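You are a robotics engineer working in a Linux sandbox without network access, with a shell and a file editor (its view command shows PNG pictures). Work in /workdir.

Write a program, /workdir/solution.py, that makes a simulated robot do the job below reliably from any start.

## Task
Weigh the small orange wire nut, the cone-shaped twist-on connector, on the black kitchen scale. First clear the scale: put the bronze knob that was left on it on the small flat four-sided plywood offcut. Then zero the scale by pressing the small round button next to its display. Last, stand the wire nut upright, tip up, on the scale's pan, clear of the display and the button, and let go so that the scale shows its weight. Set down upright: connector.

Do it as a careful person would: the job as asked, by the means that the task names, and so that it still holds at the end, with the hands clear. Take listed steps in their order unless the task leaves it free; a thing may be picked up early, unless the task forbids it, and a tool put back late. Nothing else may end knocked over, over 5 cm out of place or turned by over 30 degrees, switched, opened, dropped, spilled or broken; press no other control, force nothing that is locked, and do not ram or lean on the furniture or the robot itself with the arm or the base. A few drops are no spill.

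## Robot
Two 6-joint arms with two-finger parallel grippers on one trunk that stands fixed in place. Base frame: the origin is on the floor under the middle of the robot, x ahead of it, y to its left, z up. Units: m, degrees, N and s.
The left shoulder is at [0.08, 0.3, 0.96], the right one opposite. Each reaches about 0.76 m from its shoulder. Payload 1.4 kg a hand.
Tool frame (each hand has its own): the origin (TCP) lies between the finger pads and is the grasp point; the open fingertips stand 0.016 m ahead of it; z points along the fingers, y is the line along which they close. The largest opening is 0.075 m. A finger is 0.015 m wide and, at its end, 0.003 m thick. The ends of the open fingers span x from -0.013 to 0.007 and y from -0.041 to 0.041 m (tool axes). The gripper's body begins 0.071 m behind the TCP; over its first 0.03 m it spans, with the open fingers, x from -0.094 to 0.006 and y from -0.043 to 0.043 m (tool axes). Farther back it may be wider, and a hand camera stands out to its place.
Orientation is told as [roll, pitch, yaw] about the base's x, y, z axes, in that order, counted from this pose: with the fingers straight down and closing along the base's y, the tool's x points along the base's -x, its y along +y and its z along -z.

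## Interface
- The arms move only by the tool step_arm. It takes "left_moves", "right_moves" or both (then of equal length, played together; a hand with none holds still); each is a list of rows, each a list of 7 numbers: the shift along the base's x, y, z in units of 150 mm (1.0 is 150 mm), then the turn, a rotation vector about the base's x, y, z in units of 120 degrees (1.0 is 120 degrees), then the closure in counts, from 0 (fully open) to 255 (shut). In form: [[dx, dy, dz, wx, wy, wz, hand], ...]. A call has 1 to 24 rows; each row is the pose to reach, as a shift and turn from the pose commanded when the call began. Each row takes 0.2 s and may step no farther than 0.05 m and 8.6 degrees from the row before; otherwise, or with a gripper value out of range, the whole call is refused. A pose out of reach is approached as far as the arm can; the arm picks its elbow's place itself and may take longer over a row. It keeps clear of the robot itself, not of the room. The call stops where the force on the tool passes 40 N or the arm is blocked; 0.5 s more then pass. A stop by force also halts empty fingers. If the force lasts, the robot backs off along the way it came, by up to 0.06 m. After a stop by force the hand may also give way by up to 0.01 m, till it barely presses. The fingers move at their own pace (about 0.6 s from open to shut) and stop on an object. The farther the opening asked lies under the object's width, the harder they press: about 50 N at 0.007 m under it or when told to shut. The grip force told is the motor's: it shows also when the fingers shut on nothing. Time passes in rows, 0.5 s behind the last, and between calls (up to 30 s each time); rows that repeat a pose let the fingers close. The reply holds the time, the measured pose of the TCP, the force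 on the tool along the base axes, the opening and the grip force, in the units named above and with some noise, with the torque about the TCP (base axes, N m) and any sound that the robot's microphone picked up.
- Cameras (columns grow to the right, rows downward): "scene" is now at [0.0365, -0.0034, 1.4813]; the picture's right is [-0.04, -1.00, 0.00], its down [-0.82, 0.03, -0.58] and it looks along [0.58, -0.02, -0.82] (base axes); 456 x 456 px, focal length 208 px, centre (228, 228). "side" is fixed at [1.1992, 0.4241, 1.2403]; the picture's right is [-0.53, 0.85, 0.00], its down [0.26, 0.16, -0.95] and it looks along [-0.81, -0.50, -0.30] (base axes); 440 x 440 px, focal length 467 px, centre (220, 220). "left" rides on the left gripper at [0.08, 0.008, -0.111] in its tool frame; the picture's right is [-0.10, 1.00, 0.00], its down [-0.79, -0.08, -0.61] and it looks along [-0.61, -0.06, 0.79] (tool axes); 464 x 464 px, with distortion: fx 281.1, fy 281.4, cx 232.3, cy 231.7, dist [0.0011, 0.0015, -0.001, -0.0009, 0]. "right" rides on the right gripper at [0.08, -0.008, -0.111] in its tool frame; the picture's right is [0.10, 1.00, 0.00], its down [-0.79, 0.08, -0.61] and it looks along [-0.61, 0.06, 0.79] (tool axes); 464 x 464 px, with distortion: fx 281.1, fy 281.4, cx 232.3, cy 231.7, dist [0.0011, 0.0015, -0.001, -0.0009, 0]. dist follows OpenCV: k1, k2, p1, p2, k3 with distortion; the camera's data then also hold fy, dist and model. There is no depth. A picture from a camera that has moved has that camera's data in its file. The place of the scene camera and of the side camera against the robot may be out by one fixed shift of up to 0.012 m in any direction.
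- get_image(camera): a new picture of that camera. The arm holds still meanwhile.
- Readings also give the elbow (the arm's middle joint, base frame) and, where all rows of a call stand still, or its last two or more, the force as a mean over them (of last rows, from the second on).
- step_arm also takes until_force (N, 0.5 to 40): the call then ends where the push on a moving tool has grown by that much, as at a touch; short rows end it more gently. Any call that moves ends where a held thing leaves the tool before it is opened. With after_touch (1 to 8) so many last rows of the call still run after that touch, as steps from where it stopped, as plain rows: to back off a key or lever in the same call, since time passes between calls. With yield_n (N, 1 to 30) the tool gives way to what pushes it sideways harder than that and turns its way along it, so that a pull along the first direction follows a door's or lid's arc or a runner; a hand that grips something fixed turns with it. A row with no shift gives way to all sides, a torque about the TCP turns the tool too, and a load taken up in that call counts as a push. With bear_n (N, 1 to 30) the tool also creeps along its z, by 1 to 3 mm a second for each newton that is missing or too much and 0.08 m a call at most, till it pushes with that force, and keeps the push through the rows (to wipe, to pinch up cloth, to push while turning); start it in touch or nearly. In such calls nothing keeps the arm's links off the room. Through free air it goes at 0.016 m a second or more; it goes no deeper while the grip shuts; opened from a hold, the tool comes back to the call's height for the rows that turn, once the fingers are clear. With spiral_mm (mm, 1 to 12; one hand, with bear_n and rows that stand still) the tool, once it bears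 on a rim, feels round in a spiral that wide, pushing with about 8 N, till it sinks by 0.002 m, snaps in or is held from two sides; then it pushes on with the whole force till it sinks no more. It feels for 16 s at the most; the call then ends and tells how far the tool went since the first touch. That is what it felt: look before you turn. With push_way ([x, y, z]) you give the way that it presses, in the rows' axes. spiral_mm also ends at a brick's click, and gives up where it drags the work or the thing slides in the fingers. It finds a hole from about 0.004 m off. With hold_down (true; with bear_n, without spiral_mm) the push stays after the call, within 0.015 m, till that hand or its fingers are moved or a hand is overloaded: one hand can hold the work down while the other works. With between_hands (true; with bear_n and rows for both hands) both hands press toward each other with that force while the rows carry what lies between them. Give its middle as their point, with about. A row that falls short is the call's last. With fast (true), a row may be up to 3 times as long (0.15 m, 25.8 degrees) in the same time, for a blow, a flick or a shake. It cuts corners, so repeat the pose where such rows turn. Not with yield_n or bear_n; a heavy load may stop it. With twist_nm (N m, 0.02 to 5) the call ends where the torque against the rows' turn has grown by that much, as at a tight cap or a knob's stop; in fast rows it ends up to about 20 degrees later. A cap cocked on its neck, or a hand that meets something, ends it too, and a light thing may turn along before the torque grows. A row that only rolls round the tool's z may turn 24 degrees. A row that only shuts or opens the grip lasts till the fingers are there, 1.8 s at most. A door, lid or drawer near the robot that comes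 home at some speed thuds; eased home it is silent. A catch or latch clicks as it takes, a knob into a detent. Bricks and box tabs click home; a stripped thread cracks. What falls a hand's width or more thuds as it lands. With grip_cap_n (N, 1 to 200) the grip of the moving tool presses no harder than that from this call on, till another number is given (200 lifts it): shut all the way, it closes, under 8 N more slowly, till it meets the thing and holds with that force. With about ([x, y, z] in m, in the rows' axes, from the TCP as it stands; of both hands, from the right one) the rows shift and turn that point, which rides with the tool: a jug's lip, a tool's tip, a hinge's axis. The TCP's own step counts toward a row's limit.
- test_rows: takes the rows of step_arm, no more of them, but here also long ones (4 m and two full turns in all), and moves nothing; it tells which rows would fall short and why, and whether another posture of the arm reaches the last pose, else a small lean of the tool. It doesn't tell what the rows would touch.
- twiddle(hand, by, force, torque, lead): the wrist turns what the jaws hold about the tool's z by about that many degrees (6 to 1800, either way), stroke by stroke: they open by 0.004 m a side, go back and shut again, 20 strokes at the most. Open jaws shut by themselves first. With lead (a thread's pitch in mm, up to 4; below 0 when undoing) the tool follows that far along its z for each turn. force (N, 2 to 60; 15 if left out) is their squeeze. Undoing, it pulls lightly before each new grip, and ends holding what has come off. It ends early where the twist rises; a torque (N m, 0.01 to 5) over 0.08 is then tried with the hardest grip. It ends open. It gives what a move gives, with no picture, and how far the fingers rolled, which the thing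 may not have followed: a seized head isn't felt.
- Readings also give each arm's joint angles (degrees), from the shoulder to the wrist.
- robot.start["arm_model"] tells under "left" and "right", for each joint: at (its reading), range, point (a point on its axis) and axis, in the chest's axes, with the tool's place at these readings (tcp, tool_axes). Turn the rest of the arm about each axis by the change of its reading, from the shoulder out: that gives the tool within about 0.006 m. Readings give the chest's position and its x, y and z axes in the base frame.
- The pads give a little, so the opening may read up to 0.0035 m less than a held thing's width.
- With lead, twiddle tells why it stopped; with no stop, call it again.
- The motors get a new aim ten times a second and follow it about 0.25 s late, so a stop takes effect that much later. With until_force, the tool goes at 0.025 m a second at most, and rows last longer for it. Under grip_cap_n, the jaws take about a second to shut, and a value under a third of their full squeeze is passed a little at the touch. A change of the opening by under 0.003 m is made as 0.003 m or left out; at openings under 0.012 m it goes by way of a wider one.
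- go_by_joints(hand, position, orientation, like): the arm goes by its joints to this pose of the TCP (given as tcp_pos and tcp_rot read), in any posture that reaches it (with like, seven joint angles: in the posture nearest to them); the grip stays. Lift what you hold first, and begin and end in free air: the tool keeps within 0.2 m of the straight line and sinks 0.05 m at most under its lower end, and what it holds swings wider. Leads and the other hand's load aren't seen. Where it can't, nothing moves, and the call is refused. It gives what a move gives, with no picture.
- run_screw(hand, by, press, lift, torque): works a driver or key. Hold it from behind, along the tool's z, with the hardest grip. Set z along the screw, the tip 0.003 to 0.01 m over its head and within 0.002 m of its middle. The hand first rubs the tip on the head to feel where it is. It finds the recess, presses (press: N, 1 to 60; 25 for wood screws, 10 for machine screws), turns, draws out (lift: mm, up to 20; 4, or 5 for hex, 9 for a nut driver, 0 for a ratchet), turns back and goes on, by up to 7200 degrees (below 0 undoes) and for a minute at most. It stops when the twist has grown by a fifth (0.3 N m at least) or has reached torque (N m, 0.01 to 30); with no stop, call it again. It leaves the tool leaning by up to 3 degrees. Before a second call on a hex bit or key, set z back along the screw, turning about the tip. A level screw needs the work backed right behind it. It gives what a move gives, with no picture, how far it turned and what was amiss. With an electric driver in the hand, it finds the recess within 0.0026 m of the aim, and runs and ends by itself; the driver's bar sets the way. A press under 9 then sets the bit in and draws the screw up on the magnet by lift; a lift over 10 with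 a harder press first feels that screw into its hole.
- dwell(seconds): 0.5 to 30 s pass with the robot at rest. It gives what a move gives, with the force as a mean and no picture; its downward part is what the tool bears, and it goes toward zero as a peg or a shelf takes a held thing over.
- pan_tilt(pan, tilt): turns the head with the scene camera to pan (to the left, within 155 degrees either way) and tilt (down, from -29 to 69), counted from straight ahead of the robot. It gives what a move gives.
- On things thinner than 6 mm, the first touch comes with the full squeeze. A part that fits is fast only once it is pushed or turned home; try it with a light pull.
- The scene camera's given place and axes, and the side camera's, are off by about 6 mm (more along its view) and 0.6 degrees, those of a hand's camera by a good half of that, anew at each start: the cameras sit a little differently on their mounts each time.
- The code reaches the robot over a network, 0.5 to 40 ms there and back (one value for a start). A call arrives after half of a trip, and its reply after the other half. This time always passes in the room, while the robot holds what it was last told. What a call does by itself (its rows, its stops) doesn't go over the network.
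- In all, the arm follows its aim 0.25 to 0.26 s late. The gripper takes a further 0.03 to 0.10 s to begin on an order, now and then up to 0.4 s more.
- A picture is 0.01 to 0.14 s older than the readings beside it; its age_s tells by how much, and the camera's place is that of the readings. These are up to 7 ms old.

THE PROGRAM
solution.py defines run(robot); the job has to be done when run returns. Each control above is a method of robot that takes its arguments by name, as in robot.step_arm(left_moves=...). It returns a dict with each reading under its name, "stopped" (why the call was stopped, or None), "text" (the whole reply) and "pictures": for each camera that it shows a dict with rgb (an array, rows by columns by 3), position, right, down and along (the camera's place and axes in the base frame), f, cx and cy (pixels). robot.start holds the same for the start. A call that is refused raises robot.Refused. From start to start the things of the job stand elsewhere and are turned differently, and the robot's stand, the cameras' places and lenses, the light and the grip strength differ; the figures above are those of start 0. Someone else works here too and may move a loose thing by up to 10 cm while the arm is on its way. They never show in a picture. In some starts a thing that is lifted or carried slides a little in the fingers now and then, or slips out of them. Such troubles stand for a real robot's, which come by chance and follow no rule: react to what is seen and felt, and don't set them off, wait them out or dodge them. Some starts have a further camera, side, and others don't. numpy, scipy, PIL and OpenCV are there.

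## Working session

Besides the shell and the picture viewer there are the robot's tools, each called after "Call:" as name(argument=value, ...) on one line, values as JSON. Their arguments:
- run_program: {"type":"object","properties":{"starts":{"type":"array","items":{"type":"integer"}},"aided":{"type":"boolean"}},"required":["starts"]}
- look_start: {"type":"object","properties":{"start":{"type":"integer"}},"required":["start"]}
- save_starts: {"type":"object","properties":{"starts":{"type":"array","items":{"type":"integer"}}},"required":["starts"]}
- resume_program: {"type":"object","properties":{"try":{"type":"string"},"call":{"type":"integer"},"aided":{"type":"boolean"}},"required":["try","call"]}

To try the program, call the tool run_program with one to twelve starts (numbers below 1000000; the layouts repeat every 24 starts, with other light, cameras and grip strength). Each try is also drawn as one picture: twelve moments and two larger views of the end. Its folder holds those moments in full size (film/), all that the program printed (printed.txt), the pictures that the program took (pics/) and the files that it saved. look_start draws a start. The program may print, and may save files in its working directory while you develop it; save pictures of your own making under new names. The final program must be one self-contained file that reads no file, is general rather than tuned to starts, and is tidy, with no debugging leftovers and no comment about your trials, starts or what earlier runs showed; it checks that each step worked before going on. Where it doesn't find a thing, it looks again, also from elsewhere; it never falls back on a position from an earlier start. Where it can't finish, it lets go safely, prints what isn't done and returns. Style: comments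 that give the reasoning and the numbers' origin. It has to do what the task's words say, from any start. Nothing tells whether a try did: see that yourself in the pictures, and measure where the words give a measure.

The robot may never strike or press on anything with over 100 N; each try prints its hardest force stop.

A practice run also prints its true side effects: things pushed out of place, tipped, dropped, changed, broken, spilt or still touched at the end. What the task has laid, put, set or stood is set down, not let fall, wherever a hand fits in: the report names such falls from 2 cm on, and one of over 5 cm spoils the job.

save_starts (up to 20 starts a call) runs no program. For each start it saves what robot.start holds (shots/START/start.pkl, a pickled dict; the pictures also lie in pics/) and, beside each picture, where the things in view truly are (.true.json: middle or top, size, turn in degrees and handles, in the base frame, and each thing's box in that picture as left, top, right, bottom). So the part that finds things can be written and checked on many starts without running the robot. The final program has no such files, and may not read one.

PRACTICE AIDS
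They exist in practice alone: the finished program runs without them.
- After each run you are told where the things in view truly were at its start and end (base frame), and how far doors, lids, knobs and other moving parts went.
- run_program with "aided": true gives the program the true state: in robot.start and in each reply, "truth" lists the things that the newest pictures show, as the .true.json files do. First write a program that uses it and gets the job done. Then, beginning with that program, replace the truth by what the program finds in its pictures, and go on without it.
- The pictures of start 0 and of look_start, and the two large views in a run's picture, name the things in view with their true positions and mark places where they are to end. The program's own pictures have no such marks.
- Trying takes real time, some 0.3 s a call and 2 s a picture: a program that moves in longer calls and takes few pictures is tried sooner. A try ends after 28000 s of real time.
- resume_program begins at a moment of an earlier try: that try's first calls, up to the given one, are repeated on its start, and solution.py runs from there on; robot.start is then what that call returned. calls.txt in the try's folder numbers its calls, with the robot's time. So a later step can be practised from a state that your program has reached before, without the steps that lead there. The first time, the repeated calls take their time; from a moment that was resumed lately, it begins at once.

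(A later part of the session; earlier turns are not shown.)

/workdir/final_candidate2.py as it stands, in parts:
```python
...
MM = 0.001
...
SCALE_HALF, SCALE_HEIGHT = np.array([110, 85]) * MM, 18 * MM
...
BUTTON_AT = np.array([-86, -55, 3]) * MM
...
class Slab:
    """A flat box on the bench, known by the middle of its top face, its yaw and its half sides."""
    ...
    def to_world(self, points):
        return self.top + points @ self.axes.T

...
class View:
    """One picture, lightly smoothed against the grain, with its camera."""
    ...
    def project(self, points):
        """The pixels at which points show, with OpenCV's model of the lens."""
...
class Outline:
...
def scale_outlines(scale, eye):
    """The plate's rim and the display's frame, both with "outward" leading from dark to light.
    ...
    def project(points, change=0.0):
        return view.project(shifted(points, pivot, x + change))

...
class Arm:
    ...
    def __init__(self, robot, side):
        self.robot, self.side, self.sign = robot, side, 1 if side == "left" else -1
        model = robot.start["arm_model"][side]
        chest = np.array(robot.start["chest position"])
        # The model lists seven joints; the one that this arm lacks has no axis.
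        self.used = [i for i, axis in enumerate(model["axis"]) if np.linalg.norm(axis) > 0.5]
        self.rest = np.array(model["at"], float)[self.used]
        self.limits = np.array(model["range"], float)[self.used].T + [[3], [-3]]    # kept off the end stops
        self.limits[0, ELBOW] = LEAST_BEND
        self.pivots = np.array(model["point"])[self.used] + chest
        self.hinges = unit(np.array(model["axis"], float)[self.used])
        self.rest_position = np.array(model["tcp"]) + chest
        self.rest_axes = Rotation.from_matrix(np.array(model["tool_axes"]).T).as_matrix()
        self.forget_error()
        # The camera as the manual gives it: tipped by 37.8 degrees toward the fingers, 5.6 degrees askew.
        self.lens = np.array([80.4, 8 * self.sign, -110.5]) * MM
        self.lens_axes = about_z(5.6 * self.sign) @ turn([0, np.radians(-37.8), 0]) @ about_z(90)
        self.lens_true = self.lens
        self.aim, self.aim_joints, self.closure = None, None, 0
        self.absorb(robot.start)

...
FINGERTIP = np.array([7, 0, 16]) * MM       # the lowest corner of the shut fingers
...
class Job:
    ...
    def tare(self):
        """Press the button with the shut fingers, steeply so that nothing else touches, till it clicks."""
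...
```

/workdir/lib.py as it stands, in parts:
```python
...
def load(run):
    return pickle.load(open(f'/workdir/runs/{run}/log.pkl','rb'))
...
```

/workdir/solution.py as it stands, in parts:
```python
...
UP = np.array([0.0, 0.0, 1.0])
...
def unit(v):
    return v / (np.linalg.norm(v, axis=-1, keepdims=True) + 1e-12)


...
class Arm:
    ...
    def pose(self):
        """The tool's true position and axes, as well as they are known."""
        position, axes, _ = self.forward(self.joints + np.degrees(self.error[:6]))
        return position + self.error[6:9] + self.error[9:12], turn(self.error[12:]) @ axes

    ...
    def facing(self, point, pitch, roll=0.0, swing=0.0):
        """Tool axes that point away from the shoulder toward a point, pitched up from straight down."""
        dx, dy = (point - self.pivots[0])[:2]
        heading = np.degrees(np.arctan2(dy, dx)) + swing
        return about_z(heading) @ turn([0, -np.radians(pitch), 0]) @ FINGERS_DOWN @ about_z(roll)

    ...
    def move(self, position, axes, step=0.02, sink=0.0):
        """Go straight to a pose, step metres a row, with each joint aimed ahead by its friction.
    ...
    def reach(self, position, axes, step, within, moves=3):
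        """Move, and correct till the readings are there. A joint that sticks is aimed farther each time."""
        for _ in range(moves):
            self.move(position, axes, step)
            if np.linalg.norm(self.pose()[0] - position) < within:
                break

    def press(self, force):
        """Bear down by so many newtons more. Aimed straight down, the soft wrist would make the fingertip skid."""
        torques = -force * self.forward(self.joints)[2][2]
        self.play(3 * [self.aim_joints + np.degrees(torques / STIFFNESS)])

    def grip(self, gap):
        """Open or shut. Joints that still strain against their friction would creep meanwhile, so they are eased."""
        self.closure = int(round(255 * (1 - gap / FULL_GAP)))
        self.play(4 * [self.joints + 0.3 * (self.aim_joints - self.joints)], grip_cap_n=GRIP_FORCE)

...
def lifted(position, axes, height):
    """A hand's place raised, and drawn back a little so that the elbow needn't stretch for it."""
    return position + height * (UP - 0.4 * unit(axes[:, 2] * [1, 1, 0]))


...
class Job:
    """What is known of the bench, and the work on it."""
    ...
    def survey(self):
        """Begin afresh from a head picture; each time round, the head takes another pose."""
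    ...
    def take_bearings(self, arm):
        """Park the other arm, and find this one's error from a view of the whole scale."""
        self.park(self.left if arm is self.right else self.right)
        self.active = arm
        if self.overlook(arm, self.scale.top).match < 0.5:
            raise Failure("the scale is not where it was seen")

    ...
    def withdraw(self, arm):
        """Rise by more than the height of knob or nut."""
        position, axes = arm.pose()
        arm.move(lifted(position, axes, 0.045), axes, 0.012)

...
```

Call:
run_program(starts=[1032,1005,1012,1013,1014,1015,1016,1017,1018,1019,1020,1021])

```text
start 1032: the program ran to its end; ended at 34 s after 24 calls; force stops 0; side effects: none; picture: runs/031_start1032/film.png
truly, at the start (base frame, m): bronze cabinet knob middle [0.658, 0.044, 0.911], turned 164.0 degrees; plywood offcut middle [0.658, -0.272, 0.889], turned 1.0 degrees; kitchen scale tare button middle [0.564, -0.055, 0.899], slid to -0.0 (shut 0.0, open 0.002); wire connector middle [0.701, 0.257, 0.892], turned 124.0 degrees; kitchen scale pan top [0.668, 0.0, 0.898], turned -90.0 degrees; shelf support clip middle [0.66, 0.26, 0.886], turned 90.0 degrees; kitchen scale middle [0.65, 0.0, 0.889], turned -90.0 degrees; cedar shim middle [0.71, -0.58, 0.883], turned 88.0 degrees; third hinge screw middle [0.83, 0.356, 0.912], slid to 0.0 (shut 0.0, open 0.014); cedar shim middle [0.76, -0.58, 0.883], turned 93.0 degrees
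truly, at the end (base frame, m): bronze cabinet knob middle [0.658, 0.044, 0.911], turned 164.0 degrees; plywood offcut middle [0.658, -0.272, 0.889], turned 1.0 degrees; kitchen scale tare button middle [0.564, -0.055, 0.899], slid to -0.0 (shut 0.0, open 0.002); wire connector middle [0.701, 0.257, 0.892], turned 124.0 degrees; kitchen scale pan top [0.668, 0.0, 0.898], turned -90.0 degrees; kitchen scale middle [0.65, 0.0, 0.889], turned -90.0 degrees; first hinge screw middle [0.83, 0.116, 0.912], slid to 0.0 (shut 0.0, open 0.014); shelf support clip middle [0.66, 0.26, 0.886], turned 90.0 degrees; second hinge screw middle [0.83, 0.164, 0.912], slid to 0.0 (shut 0.0, open 0.014); upturned drawer box middle [0.92, -0.2, 0.925], turned 90.0 degrees; flat marking pencil middle [0.77, 0.632, 0.883], turned 98.0 degrees; third hinge screw middle [0.83, 0.356, 0.912], slid to 0.0 (shut 0.0, open 0.014)
truly, parts that move: kitchen scale tare button slides from 0 (shut) to 2 (open) mm: -0 at the start, -0 to -0 on the way, -0 at the end; third hinge screw slides from 0 (shut) to 14 (open) mm: 0 at the start, 0 to 0 on the way, 0 at the end; vise crank handle turns from 0 (shut) to 2880 (open) degrees: 0 at the start, 0 to 0 on the way, 0 at the end; vise sliding jaw slides from 0 (shut) to 48 (open) mm: 0 at the start, 0 to 0 on the way, 0 at the end; first hinge screw slides from 0 (shut) to 14 (open) mm: 0 at the start, 0 to 0 on the way, 0 at the end; second hinge screw slides from 0 (shut) to 14 (open) mm: 0 at the start, 0 to 0 on the way, 0 at the end
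h0 [-12.4  -0.   28.6] [-13.6   1.1  27. ] m 0.75 142 | h1 [ 0.9  0.7 12.7] [ 1.  -1.3 12.8] m 0.75 144 | touch [0.3 0.5 1.4] [ 0.3 -0.8  0.5] m 0.77 117 | press [-2.5 -0.4 -3.2] [-0.4 -0.6  0.7] m 0.72 117 | False 4 right pitch 36 lens [-0.3 -0.1  6.4]

start 1005: the program ran to its end; ended at 30 s after 21 calls; force stops 0; side effects: none; picture: runs/031_start1005/film.png
truly, at the start (base frame, m): bronze cabinet knob middle [0.665, 0.064, 0.911], turned 134.0 degrees; plywood offcut middle [0.676, -0.165, 0.889], turned 136.0 degrees; kitchen scale tare button middle [0.564, -0.005, 0.899], slid to -0.0 (shut 0.0, open 0.002); wire connector middle [0.625, 0.325, 0.892], turned 30.0 degrees; kitchen scale pan top [0.668, 0.05, 0.898], turned -90.0 degrees; shelf support clip middle [0.66, 0.31, 0.886], turned 90.0 degrees; kitchen scale middle [0.65, 0.05, 0.889], turned -90.0 degrees; cedar shim middle [0.71, -0.53, 0.883], turned 88.0 degrees; cedar shim middle [0.76, -0.53, 0.883], turned 93.0 degrees; second hinge screw middle [0.83, 0.214, 0.912], slid to 0.0 (shut 0.0, open 0.014)
truly, at the end (base frame, m): bronze cabinet knob middle [0.665, 0.064, 0.911], turned 134.0 degrees; plywood offcut middle [0.676, -0.165, 0.889], turned 136.0 degrees; kitchen scale tare button middle [0.564, -0.005, 0.899], slid to -0.0 (shut 0.0, open 0.002); wire connector middle [0.625, 0.325, 0.892], turned 30.0 degrees; kitchen scale pan top [0.668, 0.05, 0.898], turned -90.0 degrees; kitchen scale middle [0.65, 0.05, 0.889], turned -90.0 degrees; shelf support clip middle [0.66, 0.31, 0.886], turned 90.0 degrees; first hinge screw middle [0.83, 0.166, 0.912], slid to 0.0 (shut 0.0, open 0.014); second hinge screw middle [0.83, 0.214, 0.912],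 slid to 0.0 (shut 0.0, open 0.014); upturned drawer box middle [0.92, -0.15, 0.925], turned 90.0 degrees; flat marking pencil middle [0.77, 0.682, 0.883], turned 98.0 degrees; third hinge screw middle [0.83, 0.406, 0.912], slid to 0.0 (shut 0.0, open 0.014)
truly, parts that move: kitchen scale tare button slides from 0 (shut) to 2 (open) mm: -0 at the start, -0 to 0.7 on the way, -0 at the end; second hinge screw slides from 0 (shut) to 14 (open) mm: 0 at the start, 0 to 0 on the way, 0 at the end; vise crank handle turns from 0 (shut) to 2880 (open) degrees: 0 at the start, 0 to 0 on the way, 0 at the end; vise sliding jaw slides from 0 (shut) to 48 (open) mm: 0 at the start, 0 to 0 on the way, 0 at the end; first hinge screw slides from 0 (shut) to 14 (open) mm: 0 at the start, 0 to 0 on the way, 0 at the end; third hinge screw slides from 0 (shut) to 14 (open) mm: 0 at the start, 0 to 0 on the way, 0 at the end
h0 [-12.1   0.9  29.4] [-12.    3.   28.3] m 0.63 143 | h1 [ 0.5 -0.1 11.6] [ 0.6 -0.6 11.6] m 0.65 143 | touch [ 0.5 -1.3  0.9] [ 0.5 -1.6  0.2] m 0.67 117 | press [-0.  -2.2 -0.9] [ 0.5 -1.5 -0.4] m 0.68 117 | True 0 right pitch 36 lens [ 3.7 -2.5  3.4]

start 1012: the program ran to its end; ended at 32 s after 21 calls; force stops 0; side effects: none; picture: runs/031_start1012/film.png
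truly, at the start (base frame, m): bronze cabinet knob middle [0.622, -0.005, 0.911], turned -123.0 degrees; plywood offcut middle [0.672, -0.175, 0.889], turned 57.0 degrees; kitchen scale tare button middle [0.564, -0.055, 0.899], slid to -0.0 (shut 0.0, open 0.002); wire connector middle [0.738, 0.182, 0.892], turned 31.0 degrees; kitchen scale pan top [0.668, 0.0, 0.898], turned -90.0 degrees; shelf support clip middle [0.66, 0.26, 0.886], turned 90.0 degrees; kitchen scale middle [0.65, 0.0, 0.889], turned -90.0 degrees; cedar shim middle [0.71, -0.58, 0.883], turned 88.0 degrees; cedar shim middle [0.76, -0.58, 0.883], turned 93.0 degrees
truly, at the end (base frame, m): bronze cabinet knob middle [0.622, -0.005, 0.911], turned -123.0 degrees; plywood offcut middle [0.672, -0.175, 0.889], turned 57.0 degrees; kitchen scale tare button middle [0.564, -0.055, 0.899], slid to -0.0 (shut 0.0, open 0.002); wire connector middle [0.738, 0.182, 0.892], turned 31.0 degrees; kitchen scale pan top [0.668, 0.0, 0.898], turned -90.0 degrees; kitchen scale middle [0.65, 0.0, 0.889], turned -90.0 degrees; first hinge screw middle [0.83, 0.116, 0.912], slid to 0.0 (shut 0.0, open 0.014); shelf support clip middle [0.66, 0.26, 0.886], turned 90.0 degrees; second hinge screw middle [0.83, 0.164, 0.912], slid to 0.0 (shut 0.0, open 0.014); upturned drawer box middle [0.92, -0.2, 0.925], turned 90.0 degrees; flat marking pencil middle [0.77, 0.632, 0.883], turned 98.0 degrees
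truly, parts that move: kitchen scale tare button slides from 0 (shut) to 2 (open) mm: -0 at the start, -0 to 2 on the way, -0 at the end; vise crank handle turns from 0 (shut) to 2880 (open) degrees: 0 at the start, 0 to 0 on the way, 0 at the end; vise sliding jaw slides from 0 (shut) to 48 (open) mm: 0 at the start, 0 to 0 on the way, 0 at the end; first hinge screw slides from 0 (shut) to 14 (open) mm: 0 at the start, 0 to 0 on the way, 0 at the end; second hinge screw slides from 0 (shut) to 14 (open) mm: 0 at the start, 0 to 0 on the way, 0 at the end
h0 [-15.3   1.7  22.1] [-13.8   1.4  22. ] m 0.63 143 | h1 [ 0.1  1.  12.1] [ 0.9  1.5 12.1] m 0.64 142 | touch [-0.4 -0.4 -1.2] [-0.2  0.3 -1.5] m 0.71 116 | press [-0.9  0.6 -2.9] [-0.3  0.4 -1.4] m 0.73 116 | True 0 right pitch 36 lens [ 6.2 -1.8 -4.4]

start 1013: the program ran to its end; ended at 28 s after 19 calls; force stops 0; side effects: none; picture: runs/031_start1013/film.png
truly, at the start (base frame, m): bronze cabinet knob middle [0.739, 0.043, 0.911], turned 82.0 degrees; plywood offcut middle [0.516, -0.138, 0.889], turned 63.0 degrees; kitchen scale tare button middle [0.564, -0.005, 0.899], slid to -0.0 (shut 0.0, open 0.002); wire connector middle [0.724, 0.332, 0.892], turned -50.0 degrees; kitchen scale pan top [0.668, 0.05, 0.898], turned -90.0 degrees; shelf support clip middle [0.66, 0.31, 0.886], turned 90.0 degrees; kitchen scale middle [0.65, 0.05, 0.889], turned -90.0 degrees; cedar shim middle [0.71, -0.53, 0.883], turned 88.0 degrees; cedar shim middle [0.76, -0.53, 0.883], turned 93.0 degrees; second hinge screw middle [0.83, 0.214, 0.912], slid to 0.0 (shut 0.0, open 0.014)
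truly, at the end (base frame, m): bronze cabinet knob middle [0.739, 0.043, 0.911], turned 82.0 degrees; plywood offcut middle [0.516, -0.138, 0.889], turned 63.0 degrees; kitchen scale tare button middle [0.564, -0.005, 0.899], slid to -0.0 (shut 0.0, open 0.002); wire connector middle [0.724, 0.332, 0.892], turned -50.0 degrees; kitchen scale pan top [0.668, 0.05, 0.898], turned -90.0 degrees; kitchen scale middle [0.65, 0.05, 0.889], turned -90.0 degrees; shelf support clip middle [0.66, 0.31, 0.886], turned 90.0 degrees; first hinge screw middle [0.83, 0.166, 0.912], slid to 0.0 (shut 0.0, open 0.014); second hinge screw middle [0.83, 0.214, 0.912], slid to 0.0 (shut 0.0, open 0.014); upturned drawer box middle [0.92, -0.15, 0.925], turned 90.0 degrees; third hinge screw middle [0.83, 0.406, 0.912], slid to 0.0 (shut 0.0, open 0.014); fourth hinge screw middle [0.83, 0.454, 0.898], slid to 0.014 (shut 0.0, open 0.014); flat marking pencil middle [0.77, 0.682, 0.883], turned 98.0 degrees
truly, parts that move: kitchen scale tare button slides from 0 (shut) to 2 (open) mm: -0 at the start, -0 to 2 on the way, -0 at the end; second hinge screw slides from 0 (shut) to 14 (open) mm: 0 at the start, 0 to 0 on the way, 0 at the end; fourth hinge screw slides from 0 (shut) to 14 (open) mm: 14 at the start, 14 to 14 on the way, 14 at the end; vise sliding jaw slides from 0 (shut) to 48 (open) mm: 0 at the start, 0 to 0 on the way, 0 at the end; first hinge screw slides from 0 (shut) to 14 (open) mm: 0 at the start, 0 to 0 on the way, 0 at the end; third hinge screw slides from 0 (shut) to 14 (open) mm: 0 at the start, 0 to 0 on the way, 0 at the end
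h0 [-11.4   0.4  30.8] [-10.4   0.1  30.4] m 0.66 142 | h1 [-1.7  0.4 10.6] [-1.7  0.5  9.8] m 0.68 141 | touch [0.3 0.3 0.9] [ 0.5  0.6 -0.2] m 0.75 115 | press [ 0.2  0.8 -2.2] [ 0.7  0.6 -1.3] m 0.75 115 | True 0 right pitch 36 lens [ 2.7  0.6 -1.7]

start 1014: the program ran to its end; ended at 28 s after 19 calls; force stops 0; side effects: none; picture: runs/031_start1014/film.png
truly, at the start (base frame, m): bronze cabinet knob middle [0.596, 0.06, 0.911], turned 46.0 degrees; plywood offcut middle [0.572, -0.261, 0.889], turned -148.0 degrees; kitchen scale tare button middle [0.564, -0.055, 0.899], slid to -0.0 (shut 0.0, open 0.002); wire connector middle [0.598, 0.109, 0.892], turned -135.0 degrees; kitchen scale pan top [0.668, 0.0, 0.898], turned -90.0 degrees; shelf support clip middle [0.66, 0.26, 0.886], turned 90.0 degrees; kitchen scale middle [0.65, 0.0, 0.889], turned -90.0 degrees; cedar shim middle [0.71, -0.58, 0.883], turned 88.0 degrees; cedar shim middle [0.76, -0.58, 0.883], turned 93.0 degrees
truly, at the end (base frame, m): bronze cabinet knob middle [0.596, 0.06, 0.911], turned 46.0 degrees; plywood offcut middle [0.572, -0.261, 0.889], turned -148.0 degrees; kitchen scale tare button middle [0.564, -0.055, 0.899], slid to -0.0 (shut 0.0, open 0.002); wire connector middle [0.598, 0.109, 0.892], turned -135.0 degrees; kitchen scale pan top [0.668, 0.0, 0.898], turned -90.0 degrees; kitchen scale middle [0.65, 0.0, 0.889], turned -90.0 degrees; first hinge screw middle [0.83, 0.116, 0.912], slid to 0.0 (shut 0.0, open 0.014); shelf support clip middle [0.66, 0.26, 0.886], turned 90.0 degrees; second hinge screw middle [0.83, 0.164, 0.912], slid to 0.0 (shut 0.0, open 0.014); upturned drawer box middle [0.92, -0.2, 0.925], turned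 90.0 degrees; flat marking pencil middle [0.77, 0.632, 0.883], turned 98.0 degrees; third hinge screw middle [0.83, 0.356, 0.912], slid to 0.0 (shut 0.0, open 0.014); marking awl middle [0.824, 0.61, 0.894], turned 94.0 degrees
truly, parts that move: kitchen scale tare button slides from 0 (shut) to 2 (open) mm: -0 at the start, -0 to 2 on the way, -0 at the end; first hinge screw slides from 0 (shut) to 14 (open) mm: 0 at the start, 0 to 0 on the way, 0 at the end; second hinge screw slides from 0 (shut) to 14 (open) mm: 0 at the start, 0 to 0 on the way, 0 at the end; third hinge screw slides from 0 (shut) to 14 (open) mm: 0 at the start, 0 to 0 on the way, 0 at the end
h0 [-12.8  -1.7  27.1] [-11.9   0.1  27.1] m 0.58 139 | h1 [-0.6  0.7 10.8] [-0.3  0.2 10.6] m 0.65 140 | touch [0.3 1.  2.2] [-0.  -0.1  1.1] m 0.65 138 | press [-0.6  1.2 -1.7] [-0.1 -0.1 -0.9] m 0.71 114 | True 0 right pitch 36 lens [-2.7  1.8 -0.9]

start 1015: the program ran to its end; ended at 32 s after 22 calls; force stops 0; side effects: none; picture: runs/031_start1015/film.png
truly, at the start (base frame, m): bronze cabinet knob middle [0.624, 0.064, 0.911], turned 93.0 degrees; plywood offcut middle [0.648, -0.114, 0.889], turned 140.0 degrees; kitchen scale tare button middle [0.564, -0.005, 0.899], slid to -0.0 (shut 0.0, open 0.002); wire connector middle [0.715, 0.241, 0.892], turned -62.0 degrees; kitchen scale pan top [0.668, 0.05, 0.898], turned -90.0 degrees; shelf support clip middle [0.66, 0.31, 0.886], turned 90.0 degrees; kitchen scale middle [0.65, 0.05, 0.889], turned -90.0 degrees; cedar shim middle [0.71, -0.53, 0.883], turned 88.0 degrees; cedar shim middle [0.76, -0.53, 0.883], turned 93.0 degrees; third hinge screw middle [0.83, 0.406, 0.912], slid to 0.0 (shut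 0.0, open 0.014)
truly, at the end (base frame, m): bronze cabinet knob middle [0.624, 0.064, 0.911], turned 93.0 degrees; plywood offcut middle [0.648, -0.114, 0.889], turned 140.0 degrees; kitchen scale tare button middle [0.564, -0.005, 0.899], slid to -0.0 (shut 0.0, open 0.002); wire connector middle [0.715, 0.241, 0.892], turned -62.0 degrees; kitchen scale pan top [0.668, 0.05, 0.898], turned -90.0 degrees; kitchen scale middle [0.65, 0.05, 0.889], turned -90.0 degrees; shelf support clip middle [0.66, 0.31, 0.886], turned 90.0 degrees; upturned drawer box middle [0.92, -0.15, 0.925], turned 90.0 degrees; third hinge screw middle [0.83, 0.406, 0.912], slid to 0.0 (shut 0.0, open 0.014); flat marking pencil middle [0.77, 0.682, 0.883], turned 98.0 degrees
truly, parts that move: kitchen scale tare button slides from 0 (shut) to 2 (open) mm: -0 at the start, -0 to 2 on the way, -0 at the end; third hinge screw slides from 0 (shut) to 14 (open) mm: 0 at the start, 0 to 0 on the way, 0 at the end; vise sliding jaw slides from 0 (shut) to 48 (open) mm: 0 at the start, 0 to 0 on the way, 0 at the end; first hinge screw slides from 0 (shut) to 14 (open) mm: 0 at the start, 0 to 0 on the way, 0 at the end; second hinge screw slides from 0 (shut) to 14 (open) mm: 0 at the start, 0 to 0 on the way, 0 at the end
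h0 [-10.3   0.   31.7] [-9.6 -0.1 31.2] m 0.59 142 | h1 [ 1.5 -0.  12.3] [ 2.1  1.9 12.2] m 0.62 142 | touch [-0.9  0.4 -1.6] [-0.6 -0.5 -1.7] m 0.69 114 | press [-1.  -0.4 -2.8] [-0.5 -0.4 -1.7] m 0.70 114 | True 0 right pitch 36 lens [-0.7 -0.6  5.5]

start 1016: the program ran to its end; ended at 33 s after 23 calls; force stops 0; side effects: none; picture: runs/031_start1016/film.png
truly, at the start (base frame, m): bronze cabinet knob middle [0.617, 0.04, 0.911], turned -113.0 degrees; plywood offcut middle [0.604, -0.146, 0.889], turned -142.0 degrees; kitchen scale tare button middle [0.564, -0.005, 0.899], slid to -0.0 (shut 0.0, open 0.002); wire connector middle [0.712, 0.249, 0.892], turned 63.0 degrees; kitchen scale pan top [0.668, 0.05, 0.898], turned -90.0 degrees; shelf support clip middle [0.66, 0.31, 0.886], turned 90.0 degrees; kitchen scale middle [0.65, 0.05, 0.889], turned -90.0 degrees; cedar shim middle [0.71, -0.53, 0.883], turned 88.0 degrees; cedar shim middle [0.76, -0.53, 0.883], turned 93.0 degrees; second hinge screw middle [0.83, 0.214, 0.912], slid to 0.0 (shut 0.0, open 0.014)
truly, at the end (base frame, m): bronze cabinet knob middle [0.617, 0.04, 0.911], turned -113.0 degrees; plywood offcut middle [0.604, -0.146, 0.889], turned -142.0 degrees; kitchen scale tare button middle [0.564, -0.005, 0.899], slid to -0.0 (shut 0.0, open 0.002); wire connector middle [0.712, 0.249, 0.892], turned 63.0 degrees; kitchen scale pan top [0.668, 0.05, 0.898], turned -90.0 degrees; kitchen scale middle [0.65, 0.05, 0.889], turned -90.0 degrees; shelf support clip middle [0.66, 0.31, 0.886], turned 90.0 degrees; first hinge screw middle [0.83, 0.166, 0.912], slid to 0.0 (shut 0.0, open 0.014); second hinge screw middle [0.83, 0.214, 0.912],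 slid to 0.0 (shut 0.0, open 0.014); upturned drawer box middle [0.92, -0.15, 0.925], turned 90.0 degrees; third hinge screw middle [0.83, 0.406, 0.912], slid to 0.0 (shut 0.0, open 0.014); flat marking pencil middle [0.77, 0.682, 0.883], turned 98.0 degrees
truly, parts that move: kitchen scale tare button slides from 0 (shut) to 2 (open) mm: -0 at the start, -0 to 1.1 on the way, -0 at the end; second hinge screw slides from 0 (shut) to 14 (open) mm: 0 at the start, 0 to 0 on the way, 0 at the end; vise crank handle turns from 0 (shut) to 2880 (open) degrees: 0 at the start, 0 to 0 on the way, 0 at the end; vise sliding jaw slides from 0 (shut) to 48 (open) mm: 0 at the start, 0 to 0 on the way, 0 at the end; first hinge screw slides from 0 (shut) to 14 (open) mm: 0 at the start, 0 to 0 on the way, 0 at the end; third hinge screw slides from 0 (shut) to 14 (open) mm: 0 at the start, 0 to 0 on the way, 0 at the end
h0 [-11.    0.9  29.3] [-14.1   1.7  25.1] m 0.70 145 | h1 [ 1.9 -0.6 11.6] [ 1.5  0.4 11.1] m 0.69 143 | touch [ 0.3 -0.7  2.9] [ 0.8 -1.2  3. ] m 0.72 117 | press [-1.1 -1.2 -1.2] [-0.6 -1.3 -0.4] m 0.70 115 | True 1 right pitch 38 lens [-2.6 -1.   4. ]

start 1017: the program ran to its end; ended at 30 s after 20 calls; force stops 0; side effects: none; picture: runs/031_start1017/film.png
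truly, at the start (base frame, m): bronze cabinet knob middle [0.618, 0.059, 0.911], turned -141.0 degrees; plywood offcut middle [0.577, -0.156, 0.889], turned -112.0 degrees; kitchen scale tare button middle [0.564, -0.005, 0.899], slid to -0.0 (shut 0.0, open 0.002); wire connector middle [0.698, 0.226, 0.892], turned -20.0 degrees; kitchen scale pan top [0.668, 0.05, 0.898], turned -90.0 degrees; shelf support clip middle [0.66, 0.31, 0.886], turned 90.0 degrees; kitchen scale middle [0.65, 0.05, 0.889], turned -90.0 degrees; cedar shim middle [0.71, -0.53, 0.883], turned 88.0 degrees; cedar shim middle [0.76, -0.53, 0.883], turned 93.0 degrees; second hinge screw middle [0.83, 0.214, 0.912], slid to 0.0 (shut 0.0, open 0.014)
truly, at the end (base frame, m): bronze cabinet knob middle [0.618, 0.059, 0.911], turned -142.0 degrees; plywood offcut middle [0.577, -0.156, 0.889], turned -112.0 degrees; kitchen scale tare button middle [0.564, -0.005, 0.899], slid to -0.0 (shut 0.0, open 0.002); wire connector middle [0.698, 0.226, 0.892], turned -20.0 degrees; kitchen scale pan top [0.668, 0.05, 0.898], turned -90.0 degrees; kitchen scale middle [0.65, 0.05, 0.889], turned -90.0 degrees; shelf support clip middle [0.66, 0.31, 0.886], turned 90.0 degrees; first hinge screw middle [0.83, 0.166, 0.912], slid to 0.0 (shut 0.0, open 0.014); second hinge screw middle [0.83, 0.214, 0.912], slid to 0.0 (shut 0.0, open 0.014); upturned drawer box middle [0.92, -0.15, 0.925], turned 90.0 degrees; third hinge screw middle [0.83, 0.406, 0.912], slid to 0.0 (shut 0.0, open 0.014); flat marking pencil middle [0.77, 0.682, 0.883], turned 98.0 degrees
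truly, parts that move: kitchen scale tare button slides from 0 (shut) to 2 (open) mm: -0 at the start, -0 to 1.3 on the way, -0 at the end; second hinge screw slides from 0 (shut) to 14 (open) mm: 0 at the start, 0 to 0 on the way, 0 at the end; vise crank handle turns from 0 (shut) to 2880 (open) degrees: 0 at the start, 0 to 0 on the way, 0 at the end; first hinge screw slides from 0 (shut) to 14 (open) mm: 0 at the start, 0 to 0 on the way, 0 at the end; third hinge screw slides from 0 (shut) to 14 (open) mm: 0 at the start, 0 to 0 on the way, 0 at the end
h0 [-11.4  -0.8  26.4] [-11.2  -1.   25.4] m 0.68 140 | h1 [-1.2 -0.1  9.8] [-1.5 -0.7  8.6] m 0.65 141 | touch [-0.6  0.2  0.9] [-0.4  0.5  0.2] m 0.62 138 | press [-0.8  1.  -0.8] [-0.1  0.7 -0.4] m 0.69 116 | True 0 right pitch 36 lens [ 2.  -4.6 -0.1]

start 1018: the program ran to its end; ended at 30 s after 19 calls; force stops 0; side effects: none; picture: runs/031_start1018/film.png
truly, at the start (base frame, m): bronze cabinet knob middle [0.631, 0.012, 0.911], turned -54.0 degrees; plywood offcut middle [0.694, -0.235, 0.889], turned -95.0 degrees; kitchen scale tare button middle [0.564, -0.055, 0.899], slid to -0.0 (shut 0.0, open 0.002); wire connector middle [0.643, 0.171, 0.892], turned -42.0 degrees; kitchen scale pan top [0.668, 0.0, 0.898], turned -90.0 degrees; shelf support clip middle [0.66, 0.26, 0.886], turned 90.0 degrees; kitchen scale middle [0.65, 0.0, 0.889], turned -90.0 degrees; cedar shim middle [0.71, -0.58, 0.883], turned 88.0 degrees; third hinge screw middle [0.83, 0.356, 0.912], slid to 0.0 (shut 0.0, open 0.014); fourth hinge screw middle [0.83, 0.404, 0.898], slid to 0.014 (shut 0.0, open 0.014); cedar shim middle [0.76, -0.58, 0.883], turned 93.0 degrees
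truly, at the end (base frame, m): bronze cabinet knob middle [0.631, 0.012, 0.911], turned -54.0 degrees; plywood offcut middle [0.694, -0.235, 0.889], turned -95.0 degrees; kitchen scale tare button middle [0.564, -0.055, 0.899], slid to -0.0 (shut 0.0, open 0.002); wire connector middle [0.643, 0.171, 0.892], turned -42.0 degrees; kitchen scale pan top [0.668, 0.0, 0.898], turned -90.0 degrees; kitchen scale middle [0.65, 0.0, 0.889], turned -90.0 degrees; first hinge screw middle [0.83, 0.116, 0.912], slid to 0.0 (shut 0.0, open 0.014); shelf support clip middle [0.66, 0.26, 0.886], turned 90.0 degrees; second hinge screw middle [0.83, 0.164, 0.912], slid to 0.0 (shut 0.0, open 0.014); upturned drawer box middle [0.92, -0.2, 0.925], turned 90.0 degrees; flat marking pencil middle [0.77, 0.632, 0.883], turned 98.0 degrees; fourth hinge screw middle [0.83, 0.404, 0.898], slid to 0.014 (shut 0.0, open 0.014)
truly, parts that move: kitchen scale tare button slides from 0 (shut) to 2 (open) mm: -0 at the start, -0 to 2 on the way, -0 at the end; third hinge screw slides from 0 (shut) to 14 (open) mm: 0 at the start, 0 to 0 on the way, 0 at the end; fourth hinge screw slides from 0 (shut) to 14 (open) mm: 14 at the start, 14 to 14 on the way, 14 at the end; vise crank handle turns from 0 (shut) to 2880 (open) degrees: 0 at the start, 0 to 0 on the way, 0 at the end; vise sliding jaw slides from 0 (shut) to 48 (open) mm: 0 at the start, 0 to 0 on the way, 0 at the end; first hinge screw slides from 0 (shut) to 14 (open) mm: 0 at the start, 0 to 0 on the way, 0 at the end; second hinge screw slides from 0 (shut) to 14 (open) mm: 0 at the start, 0 to 0 on the way, 0 at the end
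h0 [-12.6   0.5  26.8] [-15.    0.3  24.4] m 0.66 146 | h1 [-1.5  0.3 10.5] [-1.4 -1.6  9.6] m 0.64 142 | touch [0.  0.3 1. ] [0.3 0.3 0.3] m 0.71 118 | press [ 0.2  0.2 -1.8] [ 0.5  0.3 -1.7] m 0.71 117 | True 0 right pitch 36 lens [1.9 1.9 4.7]

start 1019: the program ran to its end; ended at 28 s after 19 calls; force stops 0; side effects: none; picture: runs/031_start1019/film.png
truly, at the start (base frame, m): bronze cabinet knob middle [0.682, 0.068, 0.911], turned -20.0 degrees; plywood offcut middle [0.644, -0.237, 0.889], turned -53.0 degrees; kitchen scale tare button middle [0.564, -0.055, 0.899], slid to -0.0 (shut 0.0, open 0.002); wire connector middle [0.648, 0.13, 0.892], turned 77.0 degrees; kitchen scale pan top [0.668, 0.0, 0.898], turned -90.0 degrees; shelf support clip middle [0.66, 0.26, 0.886], turned 90.0 degrees; kitchen scale middle [0.65, 0.0, 0.889], turned -90.0 degrees; cedar shim middle [0.71, -0.58, 0.883], turned 88.0 degrees; cedar shim middle [0.76, -0.58, 0.883], turned 93.0 degrees
truly, at the end (base frame, m): bronze cabinet knob middle [0.682, 0.068, 0.911], turned -20.0 degrees; plywood offcut middle [0.644, -0.237, 0.889], turned -53.0 degrees; kitchen scale tare button middle [0.564, -0.055, 0.899], slid to -0.0 (shut 0.0, open 0.002); wire connector middle [0.648, 0.13, 0.892], turned 77.0 degrees; kitchen scale pan top [0.668, 0.0, 0.898], turned -90.0 degrees; kitchen scale middle [0.65, 0.0, 0.889], turned -90.0 degrees; first hinge screw middle [0.83, 0.116, 0.912], slid to 0.0 (shut 0.0, open 0.014); shelf support clip middle [0.66, 0.26, 0.886], turned 90.0 degrees; second hinge screw middle [0.83, 0.164, 0.912], slid to 0.0 (shut 0.0, open 0.014); upturned drawer box middle [0.92, -0.2, 0.925], turned 90.0 degrees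; flat marking pencil middle [0.77, 0.632, 0.883], turned 98.0 degrees; third hinge screw middle [0.83, 0.356, 0.912], slid to 0.0 (shut 0.0, open 0.014); marking awl middle [0.824, 0.61, 0.894], turned 94.0 degrees
truly, parts that move: kitchen scale tare button slides from 0 (shut) to 2 (open) mm: -0 at the start, -0 to 1.8 on the way, -0 at the end; vise crank handle turns from 0 (shut) to 2880 (open) degrees: 0 at the start, 0 to 0 on the way, 0 at the end; vise sliding jaw slides from 0 (shut) to 48 (open) mm: 0 at the start, 0 to 0 on the way, 0 at the end; first hinge screw slides from 0 (shut) to 14 (open) mm: 0 at the start, 0 to 0 on the way, 0 at the end; second hinge screw slides from 0 (shut) to 14 (open) mm: 0 at the start, 0 to 0 on the way, 0 at the end; third hinge screw slides from 0 (shut) to 14 (open) mm: 0 at the start, 0 to 0 on the way, 0 at the end
h0 [-11.5   0.2  27.8] [-12.2   2.   26.7] m 0.67 146 | h1 [-1.7  0.5 11.3] [-1.   0.7 11.7] m 0.66 144 | touch [ 2.2 -0.  -0.7] [ 2.5 -0.8 -1.1] m 0.73 117 | press [ 2.2 -0.6 -2. ] [ 2.6 -0.8 -1.3] m 0.74 117 | True 0 right pitch 36 lens [-0.7  2.1  4.1]

start 1020: the program ran to its end; ended at 27 s after 19 calls; force stops 0; side effects: none; picture: runs/031_start1020/film.png
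truly, at the start (base frame, m): bronze cabinet knob middle [0.619, -0.004, 0.911], turned -25.0 degrees; plywood offcut middle [0.598, -0.257, 0.889], turned 96.0 degrees; kitchen scale tare button middle [0.564, -0.005, 0.899], slid to -0.0 (shut 0.0, open 0.002); wire connector middle [0.614, 0.156, 0.892], turned 95.0 degrees; kitchen scale pan top [0.668, 0.05, 0.898], turned -90.0 degrees; shelf support clip middle [0.66, 0.31, 0.886], turned 90.0 degrees; kitchen scale middle [0.65, 0.05, 0.889], turned -90.0 degrees; cedar shim middle [0.71, -0.53, 0.883], turned 88.0 degrees; cedar shim middle [0.76, -0.53, 0.883], turned 93.0 degrees; second hinge screw middle [0.83, 0.214, 0.912], slid to 0.0 (shut 0.0, open 0.014)
truly, at the end (base frame, m): bronze cabinet knob middle [0.619, -0.004, 0.911], turned -25.0 degrees; plywood offcut middle [0.598, -0.257, 0.889], turned 96.0 degrees; kitchen scale tare button middle [0.564, -0.005, 0.899], slid to -0.0 (shut 0.0, open 0.002); wire connector middle [0.614, 0.156, 0.892], turned 95.0 degrees; kitchen scale pan top [0.668, 0.05, 0.898], turned -90.0 degrees; kitchen scale middle [0.65, 0.05, 0.889], turned -90.0 degrees; shelf support clip middle [0.66, 0.31, 0.886], turned 90.0 degrees; first hinge screw middle [0.83, 0.166, 0.912], slid to 0.0 (shut 0.0, open 0.014); second hinge screw middle [0.83, 0.214, 0.912], slid to 0.0 (shut 0.0, open 0.014); upturned drawer box middle [0.92, -0.15, 0.925], turned 90.0 degrees; third hinge screw middle [0.83, 0.406, 0.912], slid to 0.0 (shut 0.0, open 0.014); flat marking pencil middle [0.77, 0.682, 0.883], turned 98.0 degrees
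truly, parts that move: kitchen scale tare button slides from 0 (shut) to 2 (open) mm: -0 at the start, -0 to 2 on the way, -0 at the end; second hinge screw slides from 0 (shut) to 14 (open) mm: 0 at the start, 0 to 0 on the way, 0 at the end; vise crank handle turns from 0 (shut) to 2880 (open) degrees: 0 at the start, 0 to 0 on the way, 0 at the end; vise sliding jaw slides from 0 (shut) to 48 (open) mm: 0 at the start, 0 to 0 on the way, 0 at the end; first hinge screw slides from 0 (shut) to 14 (open) mm: 0 at the start, 0 to 0 on the way, 0 at the end; third hinge screw slides from 0 (shut) to 14 (open) mm: 0 at the start, 0 to 0 on the way, 0 at the end
h0 [-9.4 -0.7 30.8] [-8.7  1.5 30.7] m 0.69 141 | h1 [-1.3 -1.  11.1] [-1.3 -1.3 10.6] m 0.70 142 | touch [-0.1  0.1  0.6] [-0.7 -1.4 -0.3] m 0.68 137 | press [-1.1 -0.5 -1.4] [-0.4 -1.4 -0.9] m 0.74 115 | True 0 right pitch 36 lens [-0.5  3.7 -0.3]

start 1021: the program ran to its end; ended at 28 s after 20 calls; force stops 0; side effects: none; picture: runs/031_start1021/film.png
truly, at the start (base frame, m): bronze cabinet knob middle [0.678, -0.037, 0.911], turned -140.0 degrees; plywood offcut middle [0.682, -0.168, 0.889], turned -113.0 degrees; kitchen scale tare button middle [0.564, -0.055, 0.899], slid to -0.0 (shut 0.0, open 0.002); wire connector middle [0.645, 0.222, 0.892], turned -173.0 degrees; kitchen scale pan top [0.668, 0.0, 0.898], turned -90.0 degrees; shelf support clip middle [0.66, 0.26, 0.886], turned 90.0 degrees; kitchen scale middle [0.65, 0.0, 0.889], turned -90.0 degrees; cedar shim middle [0.71, -0.58, 0.883], turned 88.0 degrees; cedar shim middle [0.76, -0.58, 0.883], turned 93.0 degrees
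truly, at the end (base frame, m): bronze cabinet knob middle [0.678, -0.037, 0.911], turned -140.0 degrees; plywood offcut middle [0.682, -0.168, 0.889], turned -113.0 degrees; kitchen scale tare button middle [0.564, -0.055, 0.899], slid to -0.0 (shut 0.0, open 0.002); wire connector middle [0.645, 0.222, 0.892], turned -173.0 degrees; kitchen scale pan top [0.668, 0.0, 0.898], turned -90.0 degrees; kitchen scale middle [0.65, 0.0, 0.889], turned -90.0 degrees; first hinge screw middle [0.83, 0.116, 0.912], slid to 0.0 (shut 0.0, open 0.014); shelf support clip middle [0.66, 0.26, 0.886], turned 90.0 degrees; second hinge screw middle [0.83, 0.164, 0.912], slid to 0.0 (shut 0.0, open 0.014); upturned drawer box middle [0.92, -0.2, 0.925], turned 90.0 degrees; flat marking pencil middle [0.77, 0.632, 0.883], turned 98.0 degrees; third hinge screw middle [0.83, 0.356, 0.912], slid to 0.0 (shut 0.0, open 0.014); marking awl middle [0.824, 0.61, 0.894], turned 94.0 degrees
truly, parts that move: kitchen scale tare button slides from 0 (shut) to 2 (open) mm: -0 at the start, -0 to 0.8 on the way, -0 at the end; vise sliding jaw slides from 0 (shut) to 48 (open) mm: 0 at the start, 0 to 0 on the way, 0 at the end; first hinge screw slides from 0 (shut) to 14 (open) mm: 0 at the start, 0 to 0 on the way, 0 at the end; second hinge screw slides from 0 (shut) to 14 (open) mm: 0 at the start, 0 to 0 on the way, 0 at the end; third hinge screw slides from 0 (shut) to 14 (open) mm: 0 at the start, 0 to 0 on the way, 0 at the end
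h0 [-13.9   1.1  29.9] [-13.4   0.4  29.4] m 0.70 144 | h1 [-0.3 -1.  10.6] [ 0.1 -1.2  9.9] m 0.70 141 | touch [0.6 0.3 1.5] [0.6 0.1 0.5] m 0.77 118 | press [-0.4  0.7 -1.7] [ 0.5  0.3 -0.5] m 0.78 117 | True 1 right pitch 36 lens [0.8 1.6 4.4]
```

```bash
cd /workdir && cp final_candidate2.py solution.py && cat > t46.py <<'E'
import sys, pickle, glob, numpy as np, cv2
exec(open('final_candidate2.py').read())
tag=sys.argv[1]; ims=[]
for d in sys.argv[2:]:
    out=pickle.load(open(f'runs/{d}/tare.pkl','rb'))
    o=[x for x in out if x['tag']==tag][0]
    v=View(o['shot']); p,a=o['after']; v.eye,v.axes=p+a@o['lens'],a@o['lens_axes']
    sc=Slab(*o['scale'],SCALE_HALF); b=sc.to_world(BUTTON_AT)
    ang=np.linspace(0,2*np.pi,24,endpoint=False)
    circ=v.project(b+9*MM*np.c_[np.cos(ang),np.sin(ang),0*ang]); tip=v.project(p+a@FINGERTIP)
    c=v.project(b); S=5; W=330
    M=np.array([[S,0,W/2-S*c[0]],[0,S,W/2-S*c[1]]])
    im=cv2.warpAffine(o['shot']['rgb'],M,(W,W),flags=cv2.INTER_CUBIC)
    im=np.clip(255*(im/255.)**0.6,0,255).astype(np.uint8)
    for q in circ: cv2.circle(im,tuple(np.round(M@[*q,1]).astype(int)),1,(0,255,0),-1)
    cv2.circle(im,tuple(np.round(M@[*tip,1]).astype(int)),2,(255,0,0),-1)
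    for ol in scale_outlines(sc,v.eye):
        for q in v.project(ol.points): cv2.circle(im,tuple(np.round(M@[*q,1]).astype(int)),1,(0,255,255),-1)
    cv2.putText(im,d[-4:],(2,14),0,.5,(255,255,0)); ims.append(im)
while len(ims)%4: ims.append(0*ims[0])
cv2.imwrite('v/m.png',np.vstack([np.hstack(ims[i:i+4]) for i in range(0,len(ims),4)])[...,::-1])
E
python3 t46.py touch $(ls runs | grep ^031)
```

```text
(no output)
```

View /workdir/v/m.png

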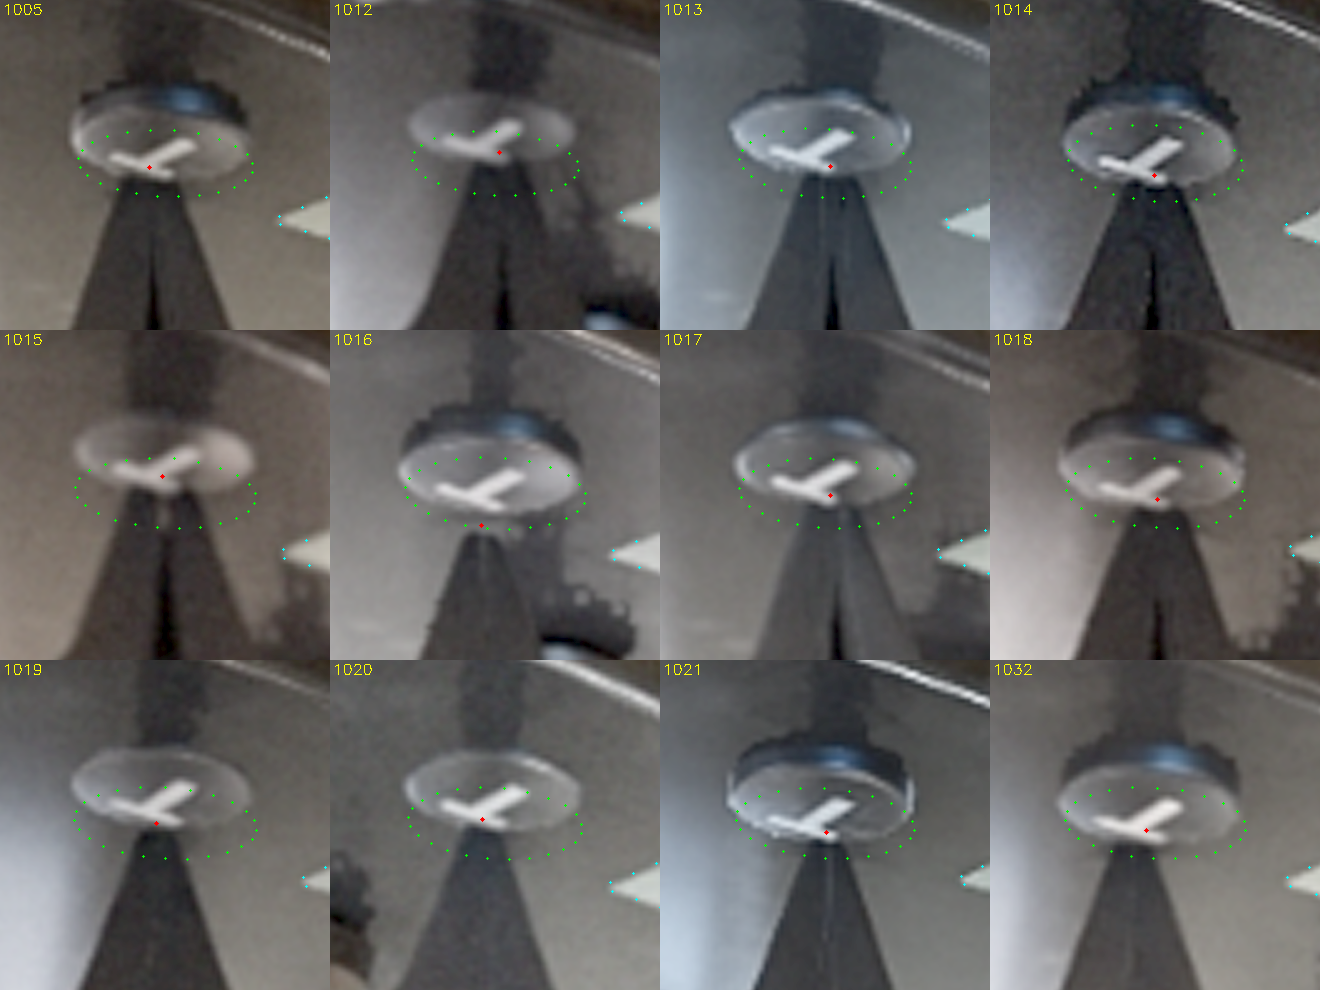

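```bash
cd /workdir && python3 - <<'E'
import json,glob
f=sorted(glob.glob('shots/*/pics/*scene*.true.json'))[0]
d=json.load(open(f))
d=d if isinstance(d,list) else d.get('things',d)
for t in d:
    if 'scale' in t['name']: print(t)
E
cat > exp9.py <<'E'


def run(robot):
    import pickle
    np.set_printoptions(suppress=True, precision=1, linewidth=200)
    job = Job(robot); job.survey(); self = job
    button = self.scale.to_world(BUTTON_AT); arm = self.right; other = self.left
    out = []
    shots = []
    class Spy:
        def __getattr__(s, n):
            f = getattr(robot, n)
            if n != "get_image": return f
            def g(**k):
                r = f(**k); shots.append(r["pictures"][k["camera"]]); return r
            return g
    arm.robot = other.robot = Spy()
    self.take_bearings(other)
    self.take_bearings(arm)
    oa = other.facing(button, 45, 0, -25)
    other.move(button - 0.1 * unit(oa[:, 2] * [1, 1, 0]) + 0.085 * UP, oa)
    other.look(self.scale, True)
    axes = arm.facing(button, 36)
    fwd = unit(axes[:, 2] * [1, 1, 0]); H = np.array([fwd, np.cross(UP, fwd), UP])
    def tip():
        p, a = arm.pose(); return H @ (p + a @ FINGERTIP - button) * 1e3
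    def look(tag, arm=arm):
        before = arm.pose(); v = arm.look(self.scale)
        out.append(dict(tag=tag, shot=shots[-1], before=before, after=arm.pose(), lens=arm.lens_true, lens_axes=arm.lens_axes,
                        scale=(self.scale.top, self.scale.yaw), free=v.free, side=arm.side, joints=arm.joints, right=self.right.pose()))
    arm.grip(0)
    arm.move(lifted(button - axes @ FINGERTIP, axes, 0.03), axes)
    for off in (0, -4, -8, -12, -16, -20):
        touch = button - axes @ FINGERTIP + off * MM * fwd
        for i in range(2):
            look("h%d_%d" % (i, off))
            arm.reach(touch + 12 * MM * UP, axes, 0.006, 2.5 * MM)
        arm.move(touch - 2 * MM * UP, axes, 0.003)
        heard = arm.reply["text"]
        n = 0
        for n in range(3):
            arm.press(2.5)
            heard += arm.reply["text"]
            if "click" in heard:
                break
        look("press_%d" % off); look("side_%d" % off, other)
        print(off, "click" in heard, n, tip(), end=" | ")
        arm.move(touch + 15 * MM * UP, axes, 0.006)
    self.withdraw(arm)
    pickle.dump(out, open("tare.pkl", "wb"))
E
cat src/[a-y]_*.py exp9.py > solution.py
```

```text
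{'name': 'kitchen scale tare button', 'centre': [0.564, -0.055, 0.899], 'handles': [[0.564, -0.055, 0.901]], 'moves': 'slides', 'axis': [0.0, 0.0, -1.0], 'now': -0.0, 'shut_open': [0.0, 0.002]}
{'name': 'kitchen scale pan', 'top': [0.668, 0.0, 0.898], 'size': [0.146, 0.14], 'yaw': -90.0}
{'name': 'kitchen scale', 'centre': [0.65, 0.0, 0.889], 'size': [0.17, 0.22, 0.018], 'yaw': -90.0, 'tilt': 0, 'foot_top_z': [0.88, 0.898], 'box': [196, 163, 242, 204]}
```

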